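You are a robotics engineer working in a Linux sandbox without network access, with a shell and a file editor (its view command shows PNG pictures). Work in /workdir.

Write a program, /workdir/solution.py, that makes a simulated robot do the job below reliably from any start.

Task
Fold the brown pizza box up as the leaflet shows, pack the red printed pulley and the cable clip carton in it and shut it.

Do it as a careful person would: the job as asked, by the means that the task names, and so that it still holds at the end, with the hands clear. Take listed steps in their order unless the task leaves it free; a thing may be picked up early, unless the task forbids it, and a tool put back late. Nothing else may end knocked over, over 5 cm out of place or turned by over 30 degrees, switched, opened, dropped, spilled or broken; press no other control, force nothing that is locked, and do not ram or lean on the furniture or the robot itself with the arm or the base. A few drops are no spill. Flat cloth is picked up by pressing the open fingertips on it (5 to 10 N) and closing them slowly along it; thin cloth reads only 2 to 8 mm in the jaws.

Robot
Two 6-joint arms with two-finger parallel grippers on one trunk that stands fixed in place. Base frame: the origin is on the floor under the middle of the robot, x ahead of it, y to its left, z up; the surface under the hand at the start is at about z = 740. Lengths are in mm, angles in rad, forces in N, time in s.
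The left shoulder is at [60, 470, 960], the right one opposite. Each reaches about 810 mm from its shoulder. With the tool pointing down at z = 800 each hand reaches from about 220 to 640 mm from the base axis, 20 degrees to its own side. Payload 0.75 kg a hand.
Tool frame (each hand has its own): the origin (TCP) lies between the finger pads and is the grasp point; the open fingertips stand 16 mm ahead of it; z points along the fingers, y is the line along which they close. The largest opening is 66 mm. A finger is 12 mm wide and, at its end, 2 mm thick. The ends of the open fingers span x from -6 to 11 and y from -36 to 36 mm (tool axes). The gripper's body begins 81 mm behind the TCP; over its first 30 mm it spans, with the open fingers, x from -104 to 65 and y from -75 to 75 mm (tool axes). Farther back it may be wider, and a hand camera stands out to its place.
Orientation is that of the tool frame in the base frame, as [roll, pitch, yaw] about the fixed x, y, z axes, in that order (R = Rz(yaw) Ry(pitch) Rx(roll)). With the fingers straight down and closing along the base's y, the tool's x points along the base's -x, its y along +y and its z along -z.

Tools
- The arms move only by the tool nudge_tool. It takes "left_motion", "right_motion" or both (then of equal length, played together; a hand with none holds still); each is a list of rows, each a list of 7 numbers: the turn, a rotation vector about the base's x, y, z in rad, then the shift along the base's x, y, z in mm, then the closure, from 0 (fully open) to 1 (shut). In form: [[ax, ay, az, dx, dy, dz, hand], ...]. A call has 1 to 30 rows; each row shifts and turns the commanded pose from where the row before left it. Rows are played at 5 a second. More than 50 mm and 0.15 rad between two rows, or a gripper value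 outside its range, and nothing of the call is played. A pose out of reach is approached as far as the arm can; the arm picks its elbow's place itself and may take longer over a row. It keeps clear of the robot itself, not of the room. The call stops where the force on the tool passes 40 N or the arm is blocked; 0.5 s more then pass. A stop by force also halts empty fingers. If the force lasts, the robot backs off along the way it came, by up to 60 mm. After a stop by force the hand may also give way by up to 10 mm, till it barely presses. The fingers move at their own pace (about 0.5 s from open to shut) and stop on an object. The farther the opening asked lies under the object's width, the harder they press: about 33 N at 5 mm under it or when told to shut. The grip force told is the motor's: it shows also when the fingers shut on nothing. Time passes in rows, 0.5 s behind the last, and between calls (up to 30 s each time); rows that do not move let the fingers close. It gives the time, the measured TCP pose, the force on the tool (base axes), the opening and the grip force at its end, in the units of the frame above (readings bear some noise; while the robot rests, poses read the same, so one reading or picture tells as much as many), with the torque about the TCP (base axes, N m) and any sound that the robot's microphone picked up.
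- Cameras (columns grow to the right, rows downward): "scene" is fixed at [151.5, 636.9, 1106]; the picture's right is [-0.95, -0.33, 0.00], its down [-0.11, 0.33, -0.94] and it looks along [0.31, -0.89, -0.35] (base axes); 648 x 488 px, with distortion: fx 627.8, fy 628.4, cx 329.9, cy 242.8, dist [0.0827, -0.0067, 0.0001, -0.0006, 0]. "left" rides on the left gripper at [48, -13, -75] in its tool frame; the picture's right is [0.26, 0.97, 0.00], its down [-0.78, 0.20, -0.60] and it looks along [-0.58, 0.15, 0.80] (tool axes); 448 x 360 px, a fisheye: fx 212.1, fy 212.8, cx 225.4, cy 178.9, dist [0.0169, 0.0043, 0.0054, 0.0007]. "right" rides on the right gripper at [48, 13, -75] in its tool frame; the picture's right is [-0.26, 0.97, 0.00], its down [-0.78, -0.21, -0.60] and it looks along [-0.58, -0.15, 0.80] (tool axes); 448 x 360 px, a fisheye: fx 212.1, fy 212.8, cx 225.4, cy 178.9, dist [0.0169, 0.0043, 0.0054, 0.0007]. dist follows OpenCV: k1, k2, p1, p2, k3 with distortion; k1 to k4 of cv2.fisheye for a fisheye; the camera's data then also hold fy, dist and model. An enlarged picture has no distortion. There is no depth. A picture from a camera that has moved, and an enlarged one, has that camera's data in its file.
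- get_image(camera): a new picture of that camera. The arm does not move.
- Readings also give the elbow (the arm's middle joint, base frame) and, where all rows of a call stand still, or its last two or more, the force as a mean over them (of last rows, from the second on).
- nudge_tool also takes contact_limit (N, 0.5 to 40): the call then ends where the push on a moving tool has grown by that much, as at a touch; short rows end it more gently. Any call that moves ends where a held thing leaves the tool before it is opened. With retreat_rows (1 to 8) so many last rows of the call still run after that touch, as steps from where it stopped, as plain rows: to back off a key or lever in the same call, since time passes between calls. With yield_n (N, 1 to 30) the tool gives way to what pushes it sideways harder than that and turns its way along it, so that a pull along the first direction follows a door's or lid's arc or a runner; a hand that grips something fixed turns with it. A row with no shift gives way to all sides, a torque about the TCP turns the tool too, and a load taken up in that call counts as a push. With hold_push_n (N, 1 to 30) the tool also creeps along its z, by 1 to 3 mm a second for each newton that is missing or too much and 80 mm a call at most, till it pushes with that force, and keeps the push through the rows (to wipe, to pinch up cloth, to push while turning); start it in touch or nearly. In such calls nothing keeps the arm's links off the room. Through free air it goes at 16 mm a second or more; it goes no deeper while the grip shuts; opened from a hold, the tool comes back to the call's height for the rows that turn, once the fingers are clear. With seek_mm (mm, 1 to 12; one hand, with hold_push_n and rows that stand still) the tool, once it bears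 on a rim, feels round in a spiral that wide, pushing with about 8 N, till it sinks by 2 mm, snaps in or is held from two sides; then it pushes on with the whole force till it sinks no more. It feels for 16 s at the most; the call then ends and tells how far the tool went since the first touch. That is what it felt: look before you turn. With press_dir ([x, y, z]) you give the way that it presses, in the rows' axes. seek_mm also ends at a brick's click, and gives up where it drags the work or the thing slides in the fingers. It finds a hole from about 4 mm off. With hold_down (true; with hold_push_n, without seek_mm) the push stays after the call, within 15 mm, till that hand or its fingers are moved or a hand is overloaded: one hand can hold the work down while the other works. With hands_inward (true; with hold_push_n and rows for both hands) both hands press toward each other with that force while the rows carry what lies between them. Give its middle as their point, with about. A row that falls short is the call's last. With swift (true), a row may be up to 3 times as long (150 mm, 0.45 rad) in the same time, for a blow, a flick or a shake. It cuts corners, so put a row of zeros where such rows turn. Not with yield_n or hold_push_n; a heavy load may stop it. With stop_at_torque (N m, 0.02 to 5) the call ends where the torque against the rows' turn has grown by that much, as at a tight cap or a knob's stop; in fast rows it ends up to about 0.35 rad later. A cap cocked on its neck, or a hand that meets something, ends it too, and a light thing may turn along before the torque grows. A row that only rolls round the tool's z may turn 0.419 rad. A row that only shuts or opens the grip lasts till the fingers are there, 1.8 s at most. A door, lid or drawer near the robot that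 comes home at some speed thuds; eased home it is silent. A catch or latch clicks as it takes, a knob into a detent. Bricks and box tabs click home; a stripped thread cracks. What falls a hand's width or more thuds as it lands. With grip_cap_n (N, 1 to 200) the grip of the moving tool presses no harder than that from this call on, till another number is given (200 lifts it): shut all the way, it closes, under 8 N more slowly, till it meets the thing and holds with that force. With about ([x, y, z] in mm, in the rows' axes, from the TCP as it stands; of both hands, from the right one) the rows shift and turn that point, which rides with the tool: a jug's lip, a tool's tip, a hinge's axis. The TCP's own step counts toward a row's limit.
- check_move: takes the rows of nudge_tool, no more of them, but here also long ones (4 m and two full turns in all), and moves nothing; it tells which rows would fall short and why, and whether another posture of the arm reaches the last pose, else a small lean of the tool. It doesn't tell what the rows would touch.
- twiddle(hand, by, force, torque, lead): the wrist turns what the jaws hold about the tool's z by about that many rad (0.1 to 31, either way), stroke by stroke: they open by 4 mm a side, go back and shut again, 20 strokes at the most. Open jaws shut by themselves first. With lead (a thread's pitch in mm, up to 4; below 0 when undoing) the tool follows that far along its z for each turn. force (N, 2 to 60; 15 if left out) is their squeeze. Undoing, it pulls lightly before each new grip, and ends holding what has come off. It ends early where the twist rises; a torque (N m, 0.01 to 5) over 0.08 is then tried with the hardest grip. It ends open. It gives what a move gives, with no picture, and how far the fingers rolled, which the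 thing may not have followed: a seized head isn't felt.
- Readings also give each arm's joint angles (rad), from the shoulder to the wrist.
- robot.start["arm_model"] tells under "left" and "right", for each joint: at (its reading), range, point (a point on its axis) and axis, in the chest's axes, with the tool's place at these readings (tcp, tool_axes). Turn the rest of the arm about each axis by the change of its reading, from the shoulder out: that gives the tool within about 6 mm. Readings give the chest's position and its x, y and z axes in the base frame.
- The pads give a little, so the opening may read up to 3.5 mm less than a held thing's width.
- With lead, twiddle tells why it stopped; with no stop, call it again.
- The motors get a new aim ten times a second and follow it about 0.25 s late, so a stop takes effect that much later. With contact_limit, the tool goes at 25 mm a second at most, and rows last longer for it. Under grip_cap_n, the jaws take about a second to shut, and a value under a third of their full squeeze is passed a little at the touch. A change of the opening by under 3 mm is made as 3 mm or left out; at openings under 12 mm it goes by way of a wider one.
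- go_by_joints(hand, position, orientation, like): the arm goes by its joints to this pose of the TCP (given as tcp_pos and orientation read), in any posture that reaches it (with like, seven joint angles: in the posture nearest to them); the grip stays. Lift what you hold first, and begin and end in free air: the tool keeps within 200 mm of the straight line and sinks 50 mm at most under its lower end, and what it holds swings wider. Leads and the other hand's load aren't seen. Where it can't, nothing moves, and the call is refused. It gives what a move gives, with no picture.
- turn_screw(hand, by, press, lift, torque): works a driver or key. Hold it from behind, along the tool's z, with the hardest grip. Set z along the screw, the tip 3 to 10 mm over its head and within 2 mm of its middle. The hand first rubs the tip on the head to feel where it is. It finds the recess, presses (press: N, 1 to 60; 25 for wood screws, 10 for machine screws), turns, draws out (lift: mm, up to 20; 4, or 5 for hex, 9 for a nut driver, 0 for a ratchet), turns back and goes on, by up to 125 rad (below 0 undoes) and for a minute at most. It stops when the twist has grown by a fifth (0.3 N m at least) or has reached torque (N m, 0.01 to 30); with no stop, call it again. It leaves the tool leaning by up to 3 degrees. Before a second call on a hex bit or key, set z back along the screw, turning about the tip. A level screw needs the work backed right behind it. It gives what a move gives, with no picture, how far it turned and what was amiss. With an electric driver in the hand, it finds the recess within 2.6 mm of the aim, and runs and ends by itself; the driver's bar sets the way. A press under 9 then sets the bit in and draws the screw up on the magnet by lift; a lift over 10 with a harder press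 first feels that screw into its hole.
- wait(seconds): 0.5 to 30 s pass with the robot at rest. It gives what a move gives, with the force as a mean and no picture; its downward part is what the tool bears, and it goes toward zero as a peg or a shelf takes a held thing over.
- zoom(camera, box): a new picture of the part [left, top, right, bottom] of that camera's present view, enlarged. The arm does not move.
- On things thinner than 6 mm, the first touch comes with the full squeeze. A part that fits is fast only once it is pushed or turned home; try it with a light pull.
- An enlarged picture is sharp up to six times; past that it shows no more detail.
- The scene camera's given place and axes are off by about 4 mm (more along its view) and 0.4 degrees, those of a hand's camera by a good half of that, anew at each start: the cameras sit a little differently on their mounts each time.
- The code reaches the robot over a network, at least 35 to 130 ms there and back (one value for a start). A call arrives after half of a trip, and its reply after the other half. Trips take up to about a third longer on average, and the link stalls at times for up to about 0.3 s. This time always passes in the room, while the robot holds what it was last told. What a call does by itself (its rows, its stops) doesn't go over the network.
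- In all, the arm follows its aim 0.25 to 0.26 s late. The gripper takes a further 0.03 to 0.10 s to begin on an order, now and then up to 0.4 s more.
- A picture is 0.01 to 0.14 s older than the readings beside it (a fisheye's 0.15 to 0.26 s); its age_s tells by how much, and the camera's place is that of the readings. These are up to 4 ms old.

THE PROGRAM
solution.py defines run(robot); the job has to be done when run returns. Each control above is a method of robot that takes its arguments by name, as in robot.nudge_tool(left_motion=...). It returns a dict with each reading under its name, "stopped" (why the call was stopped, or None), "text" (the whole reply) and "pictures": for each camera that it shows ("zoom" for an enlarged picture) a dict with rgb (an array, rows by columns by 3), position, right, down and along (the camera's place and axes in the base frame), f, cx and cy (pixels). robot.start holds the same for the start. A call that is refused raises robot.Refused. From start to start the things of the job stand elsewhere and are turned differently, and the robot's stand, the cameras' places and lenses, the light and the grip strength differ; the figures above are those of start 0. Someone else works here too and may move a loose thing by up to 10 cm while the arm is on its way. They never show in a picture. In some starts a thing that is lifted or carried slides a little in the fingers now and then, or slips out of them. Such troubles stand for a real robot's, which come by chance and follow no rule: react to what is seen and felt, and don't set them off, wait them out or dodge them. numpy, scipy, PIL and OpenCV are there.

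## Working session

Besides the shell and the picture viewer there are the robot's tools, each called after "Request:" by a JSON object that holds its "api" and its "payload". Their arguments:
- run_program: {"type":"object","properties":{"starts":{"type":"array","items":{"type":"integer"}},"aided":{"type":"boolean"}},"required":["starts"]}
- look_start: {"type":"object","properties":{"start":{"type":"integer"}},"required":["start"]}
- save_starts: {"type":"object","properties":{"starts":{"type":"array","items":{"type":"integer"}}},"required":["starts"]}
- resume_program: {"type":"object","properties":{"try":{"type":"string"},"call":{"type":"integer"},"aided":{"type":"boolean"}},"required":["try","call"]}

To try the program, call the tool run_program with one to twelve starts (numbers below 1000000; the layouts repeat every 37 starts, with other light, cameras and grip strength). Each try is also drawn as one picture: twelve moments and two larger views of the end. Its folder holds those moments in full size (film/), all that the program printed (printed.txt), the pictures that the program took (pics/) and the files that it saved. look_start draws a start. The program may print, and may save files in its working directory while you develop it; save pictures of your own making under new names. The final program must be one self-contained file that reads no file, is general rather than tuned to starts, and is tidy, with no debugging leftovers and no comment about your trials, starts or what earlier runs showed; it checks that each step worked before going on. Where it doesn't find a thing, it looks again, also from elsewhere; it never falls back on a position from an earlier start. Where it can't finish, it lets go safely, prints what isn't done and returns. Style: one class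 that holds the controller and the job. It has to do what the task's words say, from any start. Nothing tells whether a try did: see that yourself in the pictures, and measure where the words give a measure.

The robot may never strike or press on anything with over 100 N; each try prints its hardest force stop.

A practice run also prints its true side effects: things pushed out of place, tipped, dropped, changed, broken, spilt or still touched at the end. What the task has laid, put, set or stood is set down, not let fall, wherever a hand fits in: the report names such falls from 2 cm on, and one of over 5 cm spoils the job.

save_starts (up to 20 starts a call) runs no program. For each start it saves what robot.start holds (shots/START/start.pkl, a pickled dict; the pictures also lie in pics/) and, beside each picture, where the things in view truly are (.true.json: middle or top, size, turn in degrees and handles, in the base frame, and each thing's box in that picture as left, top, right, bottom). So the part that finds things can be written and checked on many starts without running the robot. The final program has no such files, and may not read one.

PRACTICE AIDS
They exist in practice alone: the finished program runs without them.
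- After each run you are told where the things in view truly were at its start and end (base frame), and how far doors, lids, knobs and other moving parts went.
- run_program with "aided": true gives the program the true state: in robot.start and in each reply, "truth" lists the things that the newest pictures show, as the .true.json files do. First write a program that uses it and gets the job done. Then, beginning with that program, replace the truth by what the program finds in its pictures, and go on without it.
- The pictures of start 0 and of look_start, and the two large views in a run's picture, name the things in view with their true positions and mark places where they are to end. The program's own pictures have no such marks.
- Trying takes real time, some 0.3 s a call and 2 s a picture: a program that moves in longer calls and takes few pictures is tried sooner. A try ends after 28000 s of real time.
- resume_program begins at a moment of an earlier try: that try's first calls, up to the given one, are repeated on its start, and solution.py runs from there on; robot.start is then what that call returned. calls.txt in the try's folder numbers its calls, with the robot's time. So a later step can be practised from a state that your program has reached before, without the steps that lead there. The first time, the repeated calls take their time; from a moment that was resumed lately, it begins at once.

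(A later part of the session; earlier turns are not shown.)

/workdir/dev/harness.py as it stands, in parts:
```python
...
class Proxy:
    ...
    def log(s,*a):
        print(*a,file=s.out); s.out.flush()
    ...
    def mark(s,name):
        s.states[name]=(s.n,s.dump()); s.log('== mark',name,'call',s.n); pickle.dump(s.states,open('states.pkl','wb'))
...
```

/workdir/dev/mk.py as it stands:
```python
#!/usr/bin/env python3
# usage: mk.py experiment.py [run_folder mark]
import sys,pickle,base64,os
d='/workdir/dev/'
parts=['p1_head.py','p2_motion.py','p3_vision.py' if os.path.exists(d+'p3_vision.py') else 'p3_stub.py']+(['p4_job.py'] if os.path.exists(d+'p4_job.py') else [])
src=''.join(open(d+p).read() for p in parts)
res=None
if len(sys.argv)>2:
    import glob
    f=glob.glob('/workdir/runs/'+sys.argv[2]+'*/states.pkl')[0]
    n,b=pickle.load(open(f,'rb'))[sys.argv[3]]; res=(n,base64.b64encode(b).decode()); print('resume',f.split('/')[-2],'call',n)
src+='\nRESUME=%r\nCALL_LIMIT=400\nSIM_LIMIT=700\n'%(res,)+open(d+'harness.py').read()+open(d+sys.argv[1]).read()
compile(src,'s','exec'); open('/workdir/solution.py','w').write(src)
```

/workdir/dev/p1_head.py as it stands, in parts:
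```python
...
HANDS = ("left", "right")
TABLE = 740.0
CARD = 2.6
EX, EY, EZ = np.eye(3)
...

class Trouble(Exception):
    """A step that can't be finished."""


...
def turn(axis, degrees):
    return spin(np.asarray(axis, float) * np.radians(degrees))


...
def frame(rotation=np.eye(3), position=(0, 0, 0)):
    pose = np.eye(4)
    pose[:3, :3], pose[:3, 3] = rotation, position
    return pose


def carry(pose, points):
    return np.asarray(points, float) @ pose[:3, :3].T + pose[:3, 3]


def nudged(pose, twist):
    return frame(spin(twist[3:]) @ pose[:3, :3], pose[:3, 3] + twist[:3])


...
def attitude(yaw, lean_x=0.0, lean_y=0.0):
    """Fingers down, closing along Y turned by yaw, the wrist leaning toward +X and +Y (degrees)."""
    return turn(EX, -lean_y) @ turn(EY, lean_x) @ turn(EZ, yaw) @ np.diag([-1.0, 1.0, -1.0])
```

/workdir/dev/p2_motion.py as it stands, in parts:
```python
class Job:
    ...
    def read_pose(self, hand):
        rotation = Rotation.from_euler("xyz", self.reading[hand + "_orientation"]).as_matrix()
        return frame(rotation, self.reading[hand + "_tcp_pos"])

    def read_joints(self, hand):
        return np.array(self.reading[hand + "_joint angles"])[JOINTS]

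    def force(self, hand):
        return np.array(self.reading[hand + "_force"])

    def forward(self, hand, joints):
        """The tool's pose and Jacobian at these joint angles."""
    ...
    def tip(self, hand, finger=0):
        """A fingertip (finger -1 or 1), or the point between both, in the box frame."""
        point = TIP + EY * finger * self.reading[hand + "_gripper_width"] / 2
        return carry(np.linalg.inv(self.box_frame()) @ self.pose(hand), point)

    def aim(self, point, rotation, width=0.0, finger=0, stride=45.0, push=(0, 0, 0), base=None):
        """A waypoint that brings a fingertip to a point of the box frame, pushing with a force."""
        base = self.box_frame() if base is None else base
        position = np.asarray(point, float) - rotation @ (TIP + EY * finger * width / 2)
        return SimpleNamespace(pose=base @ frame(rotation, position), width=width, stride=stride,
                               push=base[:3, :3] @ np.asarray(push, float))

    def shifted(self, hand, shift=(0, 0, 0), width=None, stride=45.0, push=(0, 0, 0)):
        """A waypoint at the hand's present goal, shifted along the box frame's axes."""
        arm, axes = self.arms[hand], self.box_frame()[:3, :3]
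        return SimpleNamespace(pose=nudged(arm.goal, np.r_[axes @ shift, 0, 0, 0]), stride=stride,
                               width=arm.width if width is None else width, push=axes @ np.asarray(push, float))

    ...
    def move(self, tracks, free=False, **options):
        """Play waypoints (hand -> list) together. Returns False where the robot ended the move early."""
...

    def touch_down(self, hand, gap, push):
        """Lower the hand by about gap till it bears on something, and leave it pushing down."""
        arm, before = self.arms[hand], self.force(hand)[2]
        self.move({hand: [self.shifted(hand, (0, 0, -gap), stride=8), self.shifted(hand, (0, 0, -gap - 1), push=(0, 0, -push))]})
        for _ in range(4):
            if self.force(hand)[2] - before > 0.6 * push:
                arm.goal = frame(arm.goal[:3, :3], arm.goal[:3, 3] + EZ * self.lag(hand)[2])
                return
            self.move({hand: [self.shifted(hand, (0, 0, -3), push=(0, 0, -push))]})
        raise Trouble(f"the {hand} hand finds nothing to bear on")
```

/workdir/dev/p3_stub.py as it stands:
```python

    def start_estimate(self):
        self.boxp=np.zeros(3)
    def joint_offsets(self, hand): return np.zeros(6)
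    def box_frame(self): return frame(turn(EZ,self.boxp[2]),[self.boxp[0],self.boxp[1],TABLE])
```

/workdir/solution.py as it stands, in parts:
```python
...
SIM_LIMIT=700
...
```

Request:
{"api": "run_program", "payload": {"starts": [9], "aided": true}}

```text
start 9: the program ran to its end; ended at 34 s after 19 calls; force stops 0; side effects: order box is still touched; picture: runs/009_start9/film.png
truly, at the start (base frame, mm): brown pizza box middle [393.0, 12.0, 741.0], turned 178.0 degrees; red printed pulley middle [570.0, -9.0, 748.0], turned 13.0 degrees; brown pizza box inside top [393.0, 11.0, 743.0], turned 178.0 degrees; cable clip carton middle [612.0, -105.0, 748.0], turned 76.0 degrees; brown pizza box right front ear middle [291.0, 128.0, 741.0], turned to -0.0 degrees (shut 90.0, open 0.0); brown pizza box front wall middle [396.0, 123.0, 741.0], turned to -0.0 degrees (shut 90.0, open 0.0); brown pizza box wall top middle [397.0, 151.0, 741.0], turned to -0.0 degrees (shut 90.0, open 0.0); brown pizza box right side middle [287.0, 16.0, 741.0], turned to 0.0 degrees (shut 90.0, open 0.0); brown pizza box inner wall middle [398.0, 179.0, 741.0], turned to 0.0 degrees (shut 90.0, open 0.0); brown pizza box left front ear middle [502.0, 121.0, 741.0], turned to -0.0 degrees (shut 90.0, open 0.0); brown pizza box left side middle [499.0, 9.0, 741.0], turned to 0.0 degrees (shut 90.0, open 0.0); brown pizza box right back ear middle [283.0, -95.0, 741.0], turned to 0.0 degrees (shut 90.0, open 0.0); brown pizza box back wall middle [389.0, -99.0, 741.0], turned to -0.0 degrees (shut 90.0, open 0.0); brown pizza box right lid wing middle [290.0, -205.0, 741.0], turned to 0.0 degrees (shut 90.0, open 0.0); brown pizza box lid middle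 [386.0, -205.0, 741.0], turned to 0.0 degrees (shut 90.0, open 0.0); red scrap tray middle [455.0, 295.0, 754.0], turned -90.0 degrees
truly, at the end (base frame, mm): brown pizza box middle [394.0, 15.0, 741.0], turned 178.0 degrees; red printed pulley middle [570.0, -9.0, 748.0], turned 13.0 degrees; brown pizza box inside top [394.0, 13.0, 743.0], turned 178.0 degrees; cable clip carton middle [612.0, -105.0, 748.0], turned 76.0 degrees; brown pizza box back wall middle [391.0, -97.0, 741.0], turned to 0.1 degrees (shut 90.0, open 0.0); brown pizza box right side middle [288.0, 18.0, 742.0], turned to 0.1 degrees (shut 90.0, open 0.0); brown pizza box left side middle [501.0, 11.0, 741.0], turned to 0.1 degrees (shut 90.0, open 0.0); brown pizza box left back ear middle [497.0, -100.0, 742.0], turned to 0.1 degrees (shut 90.0, open 0.0); brown pizza box right front ear middle [292.0, 130.0, 742.0], turned to -0.0 degrees (shut 90.0, open 0.0); brown pizza box front wall middle [398.0, 126.0, 742.0], turned to 0.2 degrees (shut 90.0, open 0.0); brown pizza box right back ear middle [285.0, -93.0, 742.0], turned to 0.1 degrees (shut 90.0, open 0.0); brown pizza box wall top middle [399.0, 154.0, 742.0], turned to -0.0 degrees (shut 90.0, open 0.0); brown pizza box inner wall middle [400.0, 181.0, 742.0], turned to -0.0 degrees (shut 90.0, open 0.0); brown pizza box lid middle [387.0, -203.0, 742.0], turned to -0.1 degrees (shut 90.0, open 0.0); brown pizza box left lid wing middle [483.0, -209.0, 742.0], turned to -0.0 degrees (shut 90.0, open 0.0); brown pizza box left front ear middle [504.0, 123.0, 742.0], turned to -0.0 degrees (shut 90.0, open 0.0)
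truly, parts that move: brown pizza box right front ear turns from 90 (shut) to 0 (open) degrees: -0 at the start, -0 to -0 on the way, -0 at the end; brown pizza box front wall turns from 90 (shut) to 0 (open) degrees: -0 at the start, -0 to 0.2 on the way, 0.2 at the end; brown pizza box wall top turns from 90 (shut) to 0 (open) degrees: -0 at the start, -0 to -0 on the way, -0 at the end; brown pizza box right side turns from 90 (shut) to 0 (open) degrees: 0 at the start, 0 to 0.1 on the way, 0.1 at the end; brown pizza box inner wall turns from 90 (shut) to 0 (open) degrees: 0 at the start, 0 to 0 on the way, -0 at the end; brown pizza box left front ear turns from 90 (shut) to 0 (open) degrees: -0 at the start, -0 to -0 on the way, -0 at the end; brown pizza box left side turns from 90 (shut) to 0 (open) degrees: 0 at the start, 0 to 0.1 on the way, 0.1 at the end; brown pizza box right back ear turns from 90 (shut) to 0 (open) degrees: 0 at the start, 0 to 0.1 on the way, 0.1 at the end
```

```bash
cd /workdir; cat > lg <<'EOF'
#!/bin/bash
f=$(ls -d /workdir/runs/${1}* | tail -1); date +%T; echo $f; sed 's/\. / /g; s/  */ /g; s/\[ /[/g; s/ \]/]/g; s/\.0\([],]\)/\1/g' $f/log.txt | cut -c1-${W:-330}
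EOF
chmod +x lg; ./lg
```

```text
05:02:03
/workdir/runs/009_start9
#1 3s L tip[-111.4 39.9 64.3] lag[-2.2 3.7 -0.1] F[-0.6 -0.6 2] w66 R tip[4.6 -50.5 56.1] lag[-5.4 -5.4 -3.9] F[-1.1 -0.7 1.1] w0 box[393, 12, 741] -2 t0 
#2 4s L tip[-111.7 37 13.6] lag[-2.4 1.1 -0.9] F[0.3 -0.6 2.2] w66 R tip[10.4 -46 12.6] lag[0.4 -1 0.6] F[-3.2 -2 1.1] w0 box[393, 12, 741] -2 t0 
#3 6s R tip[11 -45.1 1.8] lag[1 -0.3 -0.3] F[-6.8 -9.2 22.5] w0 box[393, 13, 741] -2 t0 
#4 7s L tip[-110.5 36.3 8.7] lag[-1.2 0.6 5.1] F[-3.9 6.4 20.7] w66 box[393, 13, 741] -2 t0 
z0 3.981614698861378 [-143.1 36 4]
== mark a call 4
#5 8s L tip[-94 37 8.8] lag[0.8 1.4 0.2] F[-2.4 4.5 1.1] w66 box[394, 13, 741] -2 t0 
#6 9s L tip[-93.7 37.8 11.9] lag[-0.3 2 -2.8] F[1.3 -0.4 -2.9] w66 box[394, 13, 741] -2 t0 
#7 10s L tip[-91 36.4 21] lag[0.1 0.7 -2.9] F[-0.2 0.5 -3.4] w66 box[394, 14, 741] -2 t0 
#8 11s L tip[-81.8 36.9 33.2] lag[0.7 1.1 -3.5] F[0.4 0 -4.2] w66 box[394, 14, 741] -2 t0 
#9 12s L tip[-69.5 36 40.6] lag[0.2 0.3 -4.2] F[-0.8 1.4 -1.7] w66 box[394, 14, 741] -2 t0 
#10 14s L tip[-48.7 36.3 46.9] lag[0.1 0.6 -1.7] F[-3.4 4.9 0.6] w66 box[394, 14, 741] -2 t0 
#11 15s L tip[-48.5 36.1 46.9] lag[0.2 0.4 -1.7] F[-3 4 1.2] w66 box[394, 14, 741] -2 t0 
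#12 17s L tip[-84.9 36.8 41.6] lag[0.7 1.1 -3.6] F[2.9 -4.8 -1.9] w66 box[394, 14, 741] -2 t0 
#13 20s L tip[-85.1 36.8 41.9] lag[0.5 1.2 -3.3] F[3.1 -5.2 -3.7] w66 R tip[12 -44.1 1.8] lag[1.9 0.8 0] F[-4.5 -7.4 21] w0 box[394, 14, 741] -2 t0 
#14 22s L tip[-33.9 37.2 45.1] lag[1.3 1.6 -1.1] F[-3.2 4.4 1.1] w66 box[394, 14, 741] -2 t0 
#15 24s L tip[-69.6 36.4 52] lag[1.2 0.6 -3.6] F[3.3 -5.4 -2.2] w66 box[394, 14, 741] -2 t0 
#16 27s L tip[-69.8 36.4 52.3] lag[1 0.7 -3.3] F[2.9 -4.1 -2.9] w66 R tip[12.2 -43.7 1.9] lag[2.1 1.1 0.1] F[-3.8 -6.7 19.8] w0 box[394, 14, 741] -2 t0 
#17 29s L tip[-22.4 37.1 38.2] lag[0.7 1.6 -1] F[-3.8 4.1 1.1] w66 box[394, 14, 741] -2 t0 
#18 31s L tip[-51.9 37.3 55.7] lag[1.4 1.5 -4.6] F[3.9 -4.5 -2.3] w66 box[394, 14, 741] -2 t0 
#19 34s L tip[-52.2 37.5 56] lag[1.1 1.8 -4.3] F[3 -4.2 -2.6] w66 R tip[12.4 -43.5 1.9] lag[2.3 1.3 0.1] F[-3.5 -5.7 20.9] w0 box[394, 15, 741] -2 t0 
```

```bash
cd /workdir/dev; python3 - <<'EOF'
s=open('p1_head.py').read()
s=s.replace('''

class Trouble''','''

def mirrored(half):
    return half + [(-x, y) for x, y in reversed(half)]


# The blank lying flat: panel -> parent, a point of its crease, the axis that folds it up, its outline.
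PANELS = {
    "floor": (None, (0, 0), EZ, mirrored([(81.5, -86.6), (81.5, 86.6)])),
    "front": ("floor", (0, 86.6), EX, mirrored([(81.5, 86.6), (81.5, 135.6)])),
    "rim": ("front", (0, 135.6), EX, mirrored([(78.7, 135.6), (78.7, 142.5)])),
    "inner": ("rim", (0, 142.5), EX, mirrored([(78.7, 142.5), (75.5, 189.1), (61.5, 189.1), (60, 192),
                                               (28.5, 192), (27, 189.1)])),
    "back": ("floor", (0, -86.6), -EX, mirrored([(81.5, -135.7), (81.5, -86.6)])),
    "lid": ("back", (0, -135.7), -EX, mirrored([(77.4, -298.7), (77.4, -135.7)])),
    "flap": ("lid", (0, -298.7), -EX, mirrored([(60.5, -339), (72, -298.7)])),
}
SIDES = {"near": -1, "far": 1}
for _side, _sign in SIDES.items():
    for _part, _parent, _crease, _axis, _outline in (
        ("wall", "floor", (81.5, 0), -_sign * EY, [(81.5, -83.3), (130.5, -83.3), (130.5, 83.3), (81.5, 83.3)]),
        ("front ear", _side + " wall", (0, 83.3), EX,
         [(84.5, 83.3), (128.5, 83.3), (128.5, 122.3), (118, 142.6), (84.5, 142.6)]),
        ("back ear", _side + " wall", (0, -83.3), -EX,
         [(84.5, -140.3), (118.5, -140.3), (128.5, -120.5), (128.5, -83.3), (84.5, -83.3)]),
        ("wing", "lid", (77.4, 0), -_sign * EY,
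         [(77.4, -290.9), (118, -276.4), (118, -187.4), (110, -171), (100, -156), (89, -146.5), (77.4, -141.8)]),
    ):
        PANELS[f"{_side} {_part}"] = (_parent, (_sign * _crease[0], _crease[1]), _axis,
                                      [(_sign * x, y) for x, y in _outline][::_sign])

# The estimate: the box's x, y and yaw, each crease's angle, and for each hand the offsets of its joints
# and of its camera on the mount. The last six numbers take up the play of the arm in a single picture.
CREASE = {name: 2 + index for index, name in enumerate(PANELS) if index}
OFFSETS = {"left": slice(17, 23), "right": slice(29, 35)}
MOUNT = {"left": slice(23, 29), "right": slice(35, 41)}
PLAY = slice(41, 47)


class Trouble''')
s+='''
def project(lens, points):
    """Pixels of points given in the axes of a fisheye camera."""
    radius = np.hypot(points[..., 0], points[..., 1]) + 1e-9
    angle = np.arctan2(radius, points[..., 2])
    bent = angle * np.polyval([*lens["dist"][3::-1], 1], angle ** 2) / radius
    return points[..., :2] * bent[..., None] * (lens["f"], lens["fy"]) + (lens["cx"], lens["cy"])


def sample(image, pixels):
    pixels = np.clip(pixels, -9, 2000).astype(np.float32)
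    return cv2.remap(image, pixels[..., 0], pixels[..., 1], cv2.INTER_LINEAR)


def strongest_step(image, usable, pixels, normals, reach, least, most=np.inf):
    """Along each normal, how far off the image drops most steeply, and whether that is a clear edge."""
    offsets = np.arange(-reach - 2, reach + 2.01, 0.5)
    line = pixels[:, None] + normals[:, None] * offsets[:, None]
    values, valid = sample(image, line), sample(usable, line) > 0.99
    drop = (values[:, :-6] - values[:, 6:]) * (valid[:, :-6] & valid[:, 3:-3] & valid[:, 6:])
    drop[drop > most] = 0
    nearness = 1 - 0.3 * (offsets[4:-4] / reach) ** 2
    best, row = (drop[:, 1:-1] * nearness).argmax(1) + 1, np.arange(len(pixels))
    before, peak, after = drop[row, best - 1], drop[row, best], drop[row, best + 1]
    fine = np.clip(0.25 * (before - after) / np.minimum(before - 2 * peak + after, -1e-6), -0.5, 0.5)
    return offsets[best + 3] + fine, (peak > least) & (before > 0) & (after > 0)


def along_outline(outline, step):
    """Points along a counter-clockwise outline, with their tangents and outward normals."""
    outline, found = np.array(outline, float), []
    for a, b in zip(outline, np.roll(outline, -1, 0)):
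        length = np.linalg.norm(b - a)
        if length > 8:
            count, (tx, ty) = max(1, int(length / step)), (b - a) / length
            for share in (np.arange(count) + 0.5) / count:
                found.append([[*(a + (b - a) * share), CARD / 2], [tx, ty, 0], [ty, -tx, 0]])
    return np.array(found).reshape(-1, 3, 3)


EDGES = {name: along_outline(panel[3], 6) for name, panel in PANELS.items()}

'''
open('p1_head.py','w').write(s)
EOF
cat > p3_vision.py <<'EOF'

    # ------------------------------------------------------------------ seeing

    def start_estimate(self):
        self.state = np.zeros(47)
        hand = [0.006, 0.008, 0.008, 0.025, 0.025, 0.06] + [2.5] * 3 + [0.004] * 3
        self.spread = np.diag(np.array([1, 1, 1] + [0.05] * 14 + hand + hand + [1] * 6, float) ** 2)

    def joint_offsets(self, hand):
        return self.state[OFFSETS[hand]]

    def box_frame(self, state=None):
        x, y, yaw = (self.state if state is None else state)[:3]
        return frame(turn(EZ, yaw), (x, y, TABLE))

    def angle(self, panel):
        return self.state[CREASE[panel]]

    def loosen(self, indices, sigmas):
        """Admit that these numbers of the estimate may have changed."""
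        indices = np.arange(len(self.state))[indices]
        self.spread[indices, indices] += np.square(sigmas)

    def expect(self, angles, sigma):
        """Take creases to stand at about these angles from now on."""
        for panel, angle in angles.items():
            index = CREASE[panel]
            self.spread[index], self.spread[:, index] = 0, 0
            self.state[index], self.spread[index, index] = angle, sigma ** 2

    def folded(self, state=None, **angles):
        """For each panel, the transform from the flat blank to its place in the box frame."""
        state, poses = self.state if state is None else state, {"floor": np.eye(4)}
        for name, index in CREASE.items():
            parent, crease, axis, _ = PANELS[name]
            rotation, point = turn(axis, angles.get(name, state[index])), np.array([*crease, CARD / 2])
            poses[name] = poses[parent] @ frame(rotation, point - rotation @ point)
        return poses

    def picture(self, hand):
        """A picture of a hand's camera, with what the fits need of it."""
        shot = self.robot.get_image(camera=hand)["pictures"][hand]
        return self.prepared(hand, shot)

    def prepared(self, hand, shot):
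        rgb = shot["rgb"].astype(np.float32) + 4
        bright = rgb.max(2)
        dark = (cv2.GaussianBlur(bright, (0, 0), 1) < 0.36 * np.percentile(bright, 80)).astype(np.uint8)
        dark = cv2.dilate(cv2.morphologyEx(dark, cv2.MORPH_OPEN, np.ones((5, 5))), np.ones((5, 5)))
        axes = Rotation.from_matrix(np.column_stack([shot["right"], shot["down"], shot["along"]])).as_matrix()
        tool = self.read_pose(hand)
        return SimpleNamespace(
            hand=hand, lens=shot, rgb=rgb, tool=tool, mount=np.linalg.inv(tool) @ frame(axes, shot["position"]),
            jacobian=self.forward(hand, self.read_joints(hand))[1], width=self.reading[hand + "_gripper_width"],
            brown=cv2.GaussianBlur(np.log(rgb[..., 0] / rgb[..., 2]), (0, 0), 0.8),
            light=cv2.GaussianBlur(np.log(rgb.mean(2)), (0, 0), 0.6), usable=(1 - dark).astype(np.float32))

    def camera(self, view, state=None):
        """The camera's true pose in the base frame."""
        state = self.state if state is None else state
        tool = nudged(view.tool, view.jacobian @ state[OFFSETS[view.hand]] + state[PLAY])
        return tool @ nudged(view.mount, state[MOUNT[view.hand]])

    def box_to_camera(self, view, state=None):
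        return np.linalg.inv(self.camera(view, state)) @ self.box_frame(state)

    def in_camera(self, view, names, points, state):
        """Points of the flat blank, each on its named panel, in the camera's axes."""
        to_camera, placed = self.box_to_camera(view, state), np.empty_like(points)
        for name, pose in self.folded(state).items():
            placed[names == name] = carry(to_camera @ pose, points[names == name])
        return placed

    def box_mask(self, view, state=None):
        """Where the box shows in the picture, by the estimate."""
        to_camera, mask = self.box_to_camera(view, state), np.zeros(view.brown.shape, np.uint8)
        for name, pose in self.folded(state).items():
            corners = np.array(PANELS[name][3], float)
            ring = np.concatenate([np.linspace(a, b, 8, endpoint=False) for a, b in zip(corners, np.roll(corners, -1, 0))])
            for height in (0, CARD):
                pixels = project(view.lens, carry(to_camera @ pose, np.c_[ring, np.full(len(ring), height)]))
                cv2.fillPoly(mask, [np.round(pixels * 8).astype(np.int32)], 1, shift=3)
        return mask.astype(np.float32)

    def silhouette(self, view, state):
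        """Points of the box's outline against its background: panel, point of the blank, pixel, normal."""
        names = np.concatenate([[name] * len(edges) for name, edges in EDGES.items()])
        points, tangents, outward = np.concatenate(list(EDGES.values())).transpose(1, 0, 2)

        def pixels_of(places):
            return project(view.lens, self.in_camera(view, names, places, state))

        pixels = pixels_of(points)
        normals = (pixels_of(points + tangents) - pixels)[:, ::-1] * (1, -1)
        long_enough = np.linalg.norm(normals, axis=1) > 0.15
        normals /= np.linalg.norm(normals, axis=1)[:, None] + 1e-9
        mask = self.box_mask(view, state)
        normals *= np.where(sample(mask, (pixels + 5 * normals)[None])[0]
                            > sample(mask, (pixels - 5 * normals)[None])[0], -1, 1)[:, None]
        outer_face = np.sign(((pixels_of(points + EZ) - pixels) * normals).sum(1))
        points = points + np.outer(outer_face, EZ) * CARD / 2
        pixels = pixels_of(points)
        across = pixels[:, None] + normals[:, None] * np.array([-3, 2, 4])[:, None]
        inside, beside, beyond = sample(mask, across).T
        keep = (inside > 0.5) & (beside < 0.1) & (beyond < 0.1) & long_enough & (sample(view.usable, across).min(1) > 0.99)
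        return names[keep], points[keep], pixels[keep], normals[keep]

    def fit(self, view, reaches, measure):
        """Refine the estimate on edges that measure(state, reach) finds; returns the share that fits."""
        self.spread[PLAY], self.spread[:, PLAY], self.state[PLAY] = 0, 0, 0
        self.loosen(PLAY, [0.5] * 3 + [0.003] * 3)
        prior, state, knowledge = self.state, self.state.copy(), np.linalg.inv(self.spread)
        steps = np.r_[[0.05] * 17, [1e-4] * 6 + [0.05] * 3 + [1e-4] * 3 + [1e-4] * 6 + [0.05] * 3 + [1e-4] * 3,
                      [0.05] * 3 + [1e-4] * 3]
        active = np.r_[:17, OFFSETS[view.hand], MOUNT[view.hand], PLAY]
        for reach in reaches:
            residuals, expected = measure(state, reach)
            misfit = residuals(state)
            if len(misfit) < 12:
                return 0.0
            slopes = np.zeros((len(misfit), len(state)))
            for index in active:
                slopes[:, index] = (residuals(state + np.eye(len(state))[index] * steps[index]) - misfit) / steps[index]
            change = np.zeros(len(state))
            for _ in range(5):
                weights = 1 / (1 + ((misfit + slopes @ change) / (reach / 5)) ** 2) / max(1.0, reach / 4) ** 2
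                normal = knowledge + slopes.T @ (slopes * weights[:, None])
                change = -np.linalg.solve(normal, slopes.T @ (weights * misfit) + knowledge @ (state - prior))
            state = state + change
        share = np.sum(np.abs(residuals(state)) < 1.2) / expected
        if share > 0.45:
            self.state, self.spread = state, np.linalg.inv(normal)
        return share

    def fit_box(self, view, reach=12):
        def measure(state, reach):
            names, points, pixels, normals = self.silhouette(view, state)
            if not len(names):
                return lambda _: np.zeros(0), 1
            offsets, clear = strongest_step(view.brown, view.usable, pixels, normals, reach, 0.09, 1.0)
            edges = pixels + normals * offsets[:, None]
            return (lambda trial: ((project(view.lens, self.in_camera(view, names, points, trial)) - edges)
                                   * normals).sum(1)[clear]), len(names)

        self.loosen(OFFSETS[view.hand], [0.001, 0.0015, 0.0015, 0.004, 0.004, 0.006])
        return self.fit(view, [r for r in (28, 20, 12, 8, 5, 3) if r <= reach], measure)

    def fit_fingers(self, view):
        """Find the camera's place on its mount from the outline of the open fingers."""
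        back, lines = np.arange(2, 34, 2.0), []
        for sign in (-1, 1):
            half, middle = view.width / 2, (4, sign * (view.width / 2 + 4), -4)
            for x, y, z in ((9 + 0.21 * back, half + 1.2 + 0.46 * back, 16 - back),
                            (-1 - 0.385 * back, half + 0.083 * back, 16 - back),
                            (np.arange(1.0, 8), np.full(7, half), np.full(7, 16))):
                line = np.c_[x, sign * y, z]
                lines.append(np.stack([line, line + (line[1] - line[0]), np.tile(middle, (len(line), 1))]))
        lines = np.concatenate(lines, 1)

        def pixels_of(points, state):
            return project(view.lens, carry(np.linalg.inv(nudged(view.mount, state[MOUNT[view.hand]])), points))

        def measure(state, reach):
            pixels, ahead, inside = pixels_of(lines, state)
            normals = (ahead - pixels)[:, ::-1] * (1, -1)
            normals *= (np.sign(((pixels - inside) * normals).sum(1)) / np.linalg.norm(normals, axis=1))[:, None]
            level = cv2.GaussianBlur(view.rgb.mean(2), (0, 0), 0.6) / np.percentile(view.rgb.mean(2), 80)
            offsets, clear = strongest_step(-level, np.ones_like(level), pixels, normals, reach, 0.15)
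            edges = pixels + normals * offsets[:, None]
            return (lambda trial: ((pixels_of(lines[0], trial) - edges) * normals).sum(1)[clear]), len(pixels)

        return self.fit(view, (12, 8, 5, 3), measure)

    def from_above(self, view, image, height, low, high, cell):
        """An image laid out on a level plane: rows run along the base's x, columns along its y."""
        x, y = np.meshgrid(np.arange(low[0], high[0], cell), np.arange(low[1], high[1], cell), indexing="ij")
        plane = np.stack([x, y, np.full(x.shape, TABLE + height)], -1)
        return sample(image, project(view.lens, carry(np.linalg.inv(self.camera(view)), plane)))

    def find_blank(self, view):
        """Search the table for the flat blank, then fit it; returns the share of its outline that fits."""
        low, high, cell, half = np.array([-250, -750]), np.array([1000, 850]), 5, 76
        brown = self.from_above(view, view.brown, CARD, low, high, cell)
        seen = self.from_above(view, view.usable, CARD, low, high, cell) > 0.99
        table, card = np.percentile(brown[90:180, 90:220][seen[90:180, 90:220]], [20, 85])
        evidence = ((np.clip((brown - table) / (card - table), 0, 1) - 0.5) * seen * (brown < 2 * card - table))
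        best = -np.inf
        for yaw in range(-180, 180, 4):
            shape = np.zeros((2 * half + 1, 2 * half + 1), np.uint8)
            for panel in PANELS.values():
                corners = np.array(panel[3]) @ turn(EZ, yaw)[:2, :2].T / cell + half
                cv2.fillPoly(shape, [np.round(corners[:, ::-1]).astype(np.int32)], 1)
            template = 2.0 * shape - cv2.dilate(shape, np.ones((11, 11)))
            scores = cv2.matchTemplate(evidence.astype(np.float32), template.astype(np.float32), cv2.TM_CCORR)
            if scores.max() > best:
                best = scores.max()
                self.state[:3] = [*(low + (np.array(np.unravel_index(scores.argmax(), scores.shape)) + half) * cell), yaw]
        self.loosen(slice(0, 3), [40, 40, 10])
        return self.fit_box(view, 20)
EOF
cat > t1.py <<'EOF'
import pickle,json,time,sys
for p in ['p1_head.py','p2_motion.py','p3_vision.py']: src=globals().get('src','')+open('/workdir/dev/'+p).read()
exec(src)
np.set_printoptions(precision=1,suppress=True,linewidth=200)
M={'left':[],'right':[]}
for s in range(20):
    d=pickle.load(open(f'/workdir/shots/{s}/start.pkl','rb'))
    j=Job(SimpleNamespace(start=d)); o=[]
    b=[t for c in('scene','left','right') for t in json.load(open(f'/workdir/shots/{s}/pics/000_{c}.true.json'))['things'] if t['name']=='brown pizza box'][0]
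    t=time.time()
    for h in HANDS:
        v=j.prepared(h,d['pictures'][h]); sh=j.fit_fingers(v); M[h].append(j.state[MOUNT[h]][:3]); o+=[round(sh,2),j.state[MOUNT[h]][:3]]
    h='left' if abs(d['left_tcp_pos'][1])<500 else 'right'
    sh=j.find_blank(j.prepared(h,d['pictures'][h]))
    print(s,*o,h,round(sh,2),j.state[:3]-[*b['centre'][:2],b['yaw']%360-180],round(time.time()-t,1))
for h in M: print(np.mean(M[h],0),np.std(M[h],0))
EOF
python3 t1.py
```

```text
0 0.81 [1.3 2.7 1.6] 0.81 [0.2 2.7 1.3] left 1.0 [ 1.2 -0.1 -0.7] 0.5
1 0.86 [-1.8  0.4  2.9] 0.87 [-2.5 -2.   3.2] left 0.94 [-2.1  2.3  0.7] 0.5
2 0.74 [-3.6  2.7  2.2] 0.78 [1.  1.9 1.3] left 1.0 [11.7 -1.2  3.1] 0.5
3 0.82 [0.7 0.2 0.6] 0.94 [2.9 1.1 1.1] left 1.0 [-0.2  9.6 -0.4] 0.5
4 0.88 [ 2.2 -1.2  3.6] 0.82 [ 1.8  1.1 -2.9] left 0.96 [0.1 2.5 0.1] 0.5
5 0.86 [ 3.7  1.7 -0. ] 0.88 [ 3.8  3.  -2.6] left 0.95 [-1.5 -4.8 -0.6] 0.5
6 0.85 [4.6 0.2 2. ] 0.85 [-2.8  0.2  6.7] right 0.98 [12.1 -5.8 -0.9] 0.5
7 0.72 [ 0.5 -2.1  2.4] 0.79 [-3.6 -0.3  0.3] left 0.26 [ -24. -124.  175.] 0.5
8 0.88 [ 0.2 -0.2  1. ] 0.79 [ 3.1  0.4 -3.6] left 1.0 [-0.9  8.2 -1.3] 0.5
9 0.87 [ 2.1 -2.2  2. ] 0.92 [ 2.7  1.3 -1.9] left 0.84 [18.9 18.8  3.1] 0.5
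10 0.9 [ 0.2  0.9 -0.3] 0.86 [ 4.8 -0.6 -1. ] left 1.0 [ 5.6 -0.9  1.5] 0.5
11 0.85 [ 1.9 -1.9 -3.4] 0.87 [-0.3 -1.2  3.7] right 1.0 [ 7.9 -7.  -0.5] 0.5
12 0.76 [-0.4  3.1  2.9] 0.81 [-2.3  0.6  0.7] left 0.98 [-14.5   3.3  -5.9] 0.5
13 0.85 [-0.1 -0.3  0.4] 0.96 [ 2.6  0.6 -0.7] left 1.0 [ 6.5  4.7 -1.4] 0.5
14 0.87 [-1.2  0.2  4.2] 0.9 [ 0.7 -0.3  0.6] left 1.0 [9.2 0.1 2.7] 0.5
15 0.85 [2.1 0.7 0.7] 0.92 [0.7 0.8 0. ] left 1.0 [2.2 3.9 0. ] 0.5
16 0.83 [0.8 1.6 3. ] 0.85 [-1.4  0.4  4.9] left 1.0 [ 7.9 -1.2  2.2] 0.5
17 0.82 [-0.1  2.5  1.5] 0.85 [-0.8  0.5 -0.4] left 0.99 [ 6.7 -0.4  3.7] 0.5
18 0.85 [-1.   2.9  1.7] 0.83 [1.  0.6 0.6] left 1.0 [-12.1  -6.1  -1.4] 0.5
19 0.87 [-5.1  1.1  2. ] 0.9 [-1.6 -1.1  1.1] left 1.0 [11.5 -1.5  2.8] 0.5
[0.3 0.7 1.5] [2.2 1.6 1.6]
[0.5 0.5 0.6] [2.3 1.2 2.5]
```

```bash
cd /workdir/dev; rm p3_stub.py; python3 - <<'EOF'
s=open('p2_motion.py').read()
i=s.index('    def touch_down')
s=s[:i]+'''    def touch_down(self, hand, height, push, finger=0):
        """Lower a fingertip onto a surface at about this height of the box frame and keep pushing on it."""
        arm, before, press = self.arms[hand], self.force(hand)[2], (0, 0, -push)
        gap = self.tip(hand, finger)[2] - self.lag(hand)[2] - height
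        self.move({hand: [self.shifted(hand, (0, 0, -gap), stride=12), self.shifted(hand, (0, 0, -gap), push=press)]})
        for _ in range(5):
            if self.force(hand)[2] - before > 0.5 * push + 1:
                lag = self.lag(hand)
                if lag[2] > 1.2:
                    self.move({hand: [self.shifted(hand, lag, push=press)]})
                return self.tip(hand, finger)[2]
            self.move({hand: [self.shifted(hand, (0, 0, -2), push=press)]})
        raise Trouble(f"the {hand} hand finds nothing to bear on")
'''
open('p2_motion.py','w').write(s)
EOF
cat > e2.py <<'EOF'
CALL_LIMIT=70; SIM_LIMIT=100
def look(j,P,h,reach=12):
    v=j.picture(h); sh=j.fit_box(v,reach)
    P.log('  fit',h,round(sh,2),j.state[:3],'ang',j.state[3:17].round(),'dq',(j.joint_offsets(h)*1000).round(),'tip',j.tip(h))
def experiment(j,P):
    for h in HANDS: P.log(j.fit_fingers(j.prepared(h,j.reading['pictures'][h])))
    W=frame(position=(0,0,TABLE))
    j.move({'left':[j.aim((380,170,230),attitude(-90,0,5),66,base=W)],'right':[j.aim((380,-250,230),attitude(90,0,-5),66,base=W)]},free=True)
    P.log(j.find_blank(j.picture('left')),j.state[:3]); look(j,P,'right',28)
    H=attitude(0,-10,-35); L=attitude(-90,-8,8)
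    j.move({'right':[j.aim((10,-45,90),H,66)],'left':[j.aim((-142,35,90),L,66,-1)]},free=True)
    look(j,P,'left'); look(j,P,'right')
    j.move({'right':[j.aim((10,-45,14),H)],'left':[j.aim((-142,35,12),L,66,-1)]},free=True)
    P.log(j.touch_down('right',CARD,15))
    j.loosen(slice(0,3),[2,2,.7]); look(j,P,'left')
    z0=j.touch_down('left',0,4,-1); P.log('z0',z0,j.tip('left',-1))
    look(j,P,'left')
    P.mark('a')
    def arc(a,r,**k): return j.aim((-81.5-r*np.cos(np.radians(a)),35,z0+r*np.sin(np.radians(a))),L,66,-1,stride=6,**k)
    j.move({'left':[arc(0,49,push=(0,0,-2)),arc(0,47,push=(4,0,-2))]})
    for a,r in ((8,46),(20,46),(40,44),(60,42)):
        j.move({'left':[arc(a,r,push=(4,0,0) if a<30 else (0,0,0))]})
    for a in (90,110,130):
        j.move({'left':[arc(a,40)]})
        j.move({'left':[arc(a-25,42),arc(a-45,52)]})
        j.reading=P.wait(seconds=2)
EOF
./mk.py e2.py
```

```text
(no output)
```

Request:
{"api": "run_program", "payload": {"starts": [9], "aided": true}}

```text
start 9: the program ran to its end; ended at 40 s after 27 calls; force stops 0; side effects: order box is still touched; picture: runs/010_start9/film.png
truly, at the start (base frame, mm): brown pizza box middle [393.0, 12.0, 741.0], turned 178.0 degrees; red printed pulley middle [570.0, -9.0, 748.0], turned 13.0 degrees; brown pizza box inside top [393.0, 11.0, 743.0], turned 178.0 degrees; cable clip carton middle [612.0, -105.0, 748.0], turned 76.0 degrees; brown pizza box right front ear middle [291.0, 128.0, 741.0], turned to -0.0 degrees (shut 90.0, open 0.0); brown pizza box front wall middle [396.0, 123.0, 741.0], turned to -0.0 degrees (shut 90.0, open 0.0); brown pizza box wall top middle [397.0, 151.0, 741.0], turned to -0.0 degrees (shut 90.0, open 0.0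); brown pizza box right side middle [287.0, 16.0, 741.0], turned to 0.0 degrees (shut 90.0, open 0.0); brown pizza box inner wall middle [398.0, 179.0, 741.0], turned to 0.0 degrees (shut 90.0, open 0.0); brown pizza box left front ear middle [502.0, 121.0, 741.0], turned to -0.0 degrees (shut 90.0, open 0.0); brown pizza box left side middle [499.0, 9.0, 741.0], turned to 0.0 degrees (shut 90.0, open 0.0); brown pizza box right back ear middle [283.0, -95.0, 741.0], turned to 0.0 degrees (shut 90.0, open 0.0); brown pizza box back wall middle [389.0, -99.0, 741.0], turned to -0.0 degrees (shut 90.0, open 0.0); brown pizza box right lid wing middle [290.0, -205.0, 741.0], turned to 0.0 degrees (shut 90.0, open 0.0); brown pizza box lid middle [386.0, -205.0, 741.0], turned to 0.0 degrees (shut 90.0, open 0.0); red scrap tray middle [455.0, 295.0, 754.0], turned -90.0 degrees
truly, at the end (base frame, mm): brown pizza box middle [395.0, 14.0, 741.0], turned 178.0 degrees; red printed pulley middle [570.0, -9.0, 748.0], turned 13.0 degrees; brown pizza box inside top [395.0, 12.0, 743.0], turned 178.0 degrees; cable clip carton middle [612.0, -105.0, 748.0], turned 76.0 degrees; brown pizza box back wall middle [391.0, -97.0, 741.0], turned to 0.1 degrees (shut 90.0, open 0.0); brown pizza box right side middle [289.0, 18.0, 742.0], turned to 0.2 degrees (shut 90.0, open 0.0); brown pizza box left side middle [501.0, 10.0, 742.0], turned to 0.1 degrees (shut 90.0, open 0.0); brown pizza box left back ear middle [497.0, -101.0, 742.0], turned to 0.1 degrees (shut 90.0, open 0.0); brown pizza box right front ear middle [293.0, 130.0, 742.0], turned to 0.0 degrees (shut 90.0, open 0.0); brown pizza box front wall middle [399.0, 125.0, 742.0], turned to 0.1 degrees (shut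 90.0, open 0.0); brown pizza box right back ear middle [285.0, -93.0, 742.0], turned to 0.1 degrees (shut 90.0, open 0.0); brown pizza box wall top middle [400.0, 153.0, 742.0], turned to -0.0 degrees (shut 90.0, open 0.0); brown pizza box inner wall middle [401.0, 181.0, 742.0], turned to -0.0 degrees (shut 90.0, open 0.0); brown pizza box lid middle [387.0, -203.0, 742.0], turned to -0.1 degrees (shut 90.0, open 0.0); brown pizza box left front ear middle [505.0, 122.0, 742.0], turned to -0.0 degrees (shut 90.0, open 0.0); brown pizza box right lid wing middle [291.0, -203.0, 742.0], turned to -0.0 degrees (shut 90.0, open 0.0)
truly, parts that move: brown pizza box right front ear turns from 90 (shut) to 0 (open) degrees: -0 at the start, -0 to -0 on the way, 0 at the end; brown pizza box front wall turns from 90 (shut) to 0 (open) degrees: -0 at the start, -0 to 0.1 on the way, 0.1 at the end; brown pizza box wall top turns from 90 (shut) to 0 (open) degrees: -0 at the start, -0 to -0 on the way, -0 at the end; brown pizza box right side turns from 90 (shut) to 0 (open) degrees: 0 at the start, 0 to 0.2 on the way, 0.2 at the end; brown pizza box inner wall turns from 90 (shut) to 0 (open) degrees: 0 at the start, 0 to 0 on the way, -0 at the end; brown pizza box left front ear turns from 90 (shut) to 0 (open) degrees: -0 at the start, -0 to -0 on the way, -0 at the end; brown pizza box left side turns from 90 (shut) to 0 (open) degrees: 0 at the start, 0 to 0.1 on the way, 0.1 at the end; brown pizza box right back ear turns from 90 (shut) to 0 (open) degrees: 0 at the start, 0 to 0.1 on the way, 0.1 at the end
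```

```bash
cd /workdir; ./lg
```

```text
05:06:13
/workdir/runs/010_start9
0.8717948717948718
0.9230769230769231
#1 4s L tip[379.6 170.4 228.5] lag[0.2 0.4 -1.5] F[2.6 -3.1 -0.1] w66 R tip[377.8 -250.6 230.2] lag[-1.7 -0.6 0.2] F[2.7 2.2 0.1] w66 box[393, 12, 741] -2 t0 
#2 pic left box[393, 12, 741] -2 t0 
0.8980582524271845 [406.3 26.2 -1.2]
#3 pic right box[393, 12, 741] -2 t0 
 fit right 0.87 [398.6 18.9 -3] ang [0 0 0 0 0 0 -0 0 -0 -0 -0 0 -0 -0.] dq [11 -0 -9 16 -8 9.] tip [-7.5 -261.7 233]
#4 8s L tip[-114.7 37.3 94.3] lag[-5.3 1.8 -0.2] F[-0.4 1.3 0.3] w66 R tip[7.3 -46.8 87.9] lag[-2.9 -1.7 -2] F[-1.9 -2.4 1.7] w66 box[393, 12, 741] -2 t0 
#5 pic left box[393, 12, 741] -2 t0 
 fit left 1.0 [400.5 16.8 -2.3] ang [0 0 0 0 0 0 -0 -0 -0 0 -0 0 0 -0.] dq [19 1 -4 -83 -24 -42.] tip [-119.4 40.4 93.2]
#6 pic right box[393, 12, 741] -2 t0 
 fit right 0.75 [399.5 16.1 -2] ang [0 0 0 0 0 0 -0 -0 -0 -0 -0 0 0 -0.] dq [-0 2 -10 10 -13 -24.] tip [11.6 -47.8 87.2]
#7 9s L tip[-113 36.2 18.1] lag[-3.6 0.6 1.6] F[0.4 -0.5 0.7] w66 R tip[8.9 -45.4 13.9] lag[-1.2 -0.4 -0.1] F[-1.8 -3 1.8] w0 box[393, 12, 741] -2 t0 
#8 10s R tip[10.8 -44.3 4.1] lag[0.8 0.6 1.4] F[-6.9 -8.8 21.3] w0 box[394, 14, 741] -2 t0 
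#9 11s R tip[10.8 -44.1 4.2] lag[-0 0.3 0.1] F[-3.2 -4 14.8] w0 box[394, 14, 741] -2 t0 
4.2456065362944635
#10 pic left box[394, 14, 741] -2 t0 
 fit left 1.0 [401.4 16.1 -2] ang [0 0 0 0 0 0 -0 -0 -0 0 -0 0 -0 -0.] dq [23 2 -5 -82 -23 -34.] tip [-115.1 35.8 16.5]
#11 13s L tip[-112.5 35.4 8.3] lag[-1.3 0 3.9] F[-3.3 5.7 16.7] w66 box[394, 14, 741] -2 t0 
#12 14s L tip[-113.4 36.7 8] lag[-0.8 1.2 -0.3] F[0.8 -1.1 -1.3] w66 box[394, 14, 741] -2 t0 
z0 3.576210949337163 [-146 36.1 3.6]
#13 pic left box[394, 14, 741] -2 t0 
 fit left 1.0 [401.5 16 -2] ang [0 0 0 0 0 0 -0 -0 -0 0 -0 0 -0 -0.] dq [23 2 -5 -82 -25 -34.] tip [-113.4 36.5 8.1]
== mark a call 13
#14 15s L tip[-103 33.9 7.9] lag[-7 -1.7 -0.2] F[-7.9 6.2 9.3] w66 box[394, 14, 741] -2 t0 
#15 16s L tip[-92.9 36.9 12.8] lag[1.5 1.3 -1.8] F[0.6 -2.5 -2.3] w66 box[395, 14, 741] -2 t0 
#16 17s L tip[-85.4 39 21.9] lag[6.5 3.4 -1.9] F[-0.2 -0.4 -3.7] w66 box[395, 14, 741] -2 t0 
#17 18s L tip[-80.2 38.6 32.5] lag[2.4 2.9 -3.9] F[-0.4 -0.8 -2.9] w66 box[395, 14, 741] -2 t0 
#18 20s L tip[-66.8 38.3 42.4] lag[3.1 2.7 -2.1] F[-2.1 3.1 -0.8] w66 box[395, 14, 741] -2 t0 
#19 21s L tip[-46.4 37.7 46.8] lag[2.4 2.1 -1.4] F[-3.3 4.1 0.6] w66 box[395, 14, 741] -2 t0 
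#20 23s L tip[-82.8 37.9 41.6] lag[2.9 2.2 -3.2] F[3 -5.3 -2.6] w66 box[395, 14, 741] -2 t0 
#21 26s L tip[-82.9 38.1 42] lag[2.8 2.4 -2.9] F[2.8 -4.1 -2.4] w66 R tip[9.5 -44.2 4.2] lag[0.7 0.1 0.1] F[-0.9 -1.3 14] w0 box[395, 14, 741] -2 t0 
#22 28s L tip[-31.4 38 43.5] lag[3.8 2.3 -2.2] F[-3.6 3.7 0.8] w66 box[395, 14, 741] -2 t0 
#23 30s L tip[-67.1 37.7 51] lag[3.7 2 -4.3] F[3.8 -4.6 -2.6] w66 box[395, 14, 741] -2 t0 
#24 33s L tip[-67.2 37.9 51.3] lag[3.6 2.2 -4] F[3.8 -4.5 -2] w66 R tip[9.5 -44.2 4.2] lag[0.7 0.1 0.1] F[-1.7 -2.4 14] w0 box[395, 14, 741] -2 t0 
#25 35s L tip[-20 38.5 37.4] lag[3.1 2.7 -1.4] F[-4.4 4.5 1.3] w66 box[395, 14, 741] -2 t0 
#26 37s L tip[-50 38.4 55.8] lag[3.4 2.6 -4.1] F[3.7 -3.9 -3.3] w66 box[395, 14, 741] -2 t0 
#27 40s L tip[-50.3 38.6 56.1] lag[3.1 2.8 -3.8] F[3 -3.3 -3] w66 R tip[9.5 -44.2 4.2] lag[0.7 0.1 0.1] F[-1.2 -2.2 14.4] w0 box[395, 14, 741] -2 t0 
```

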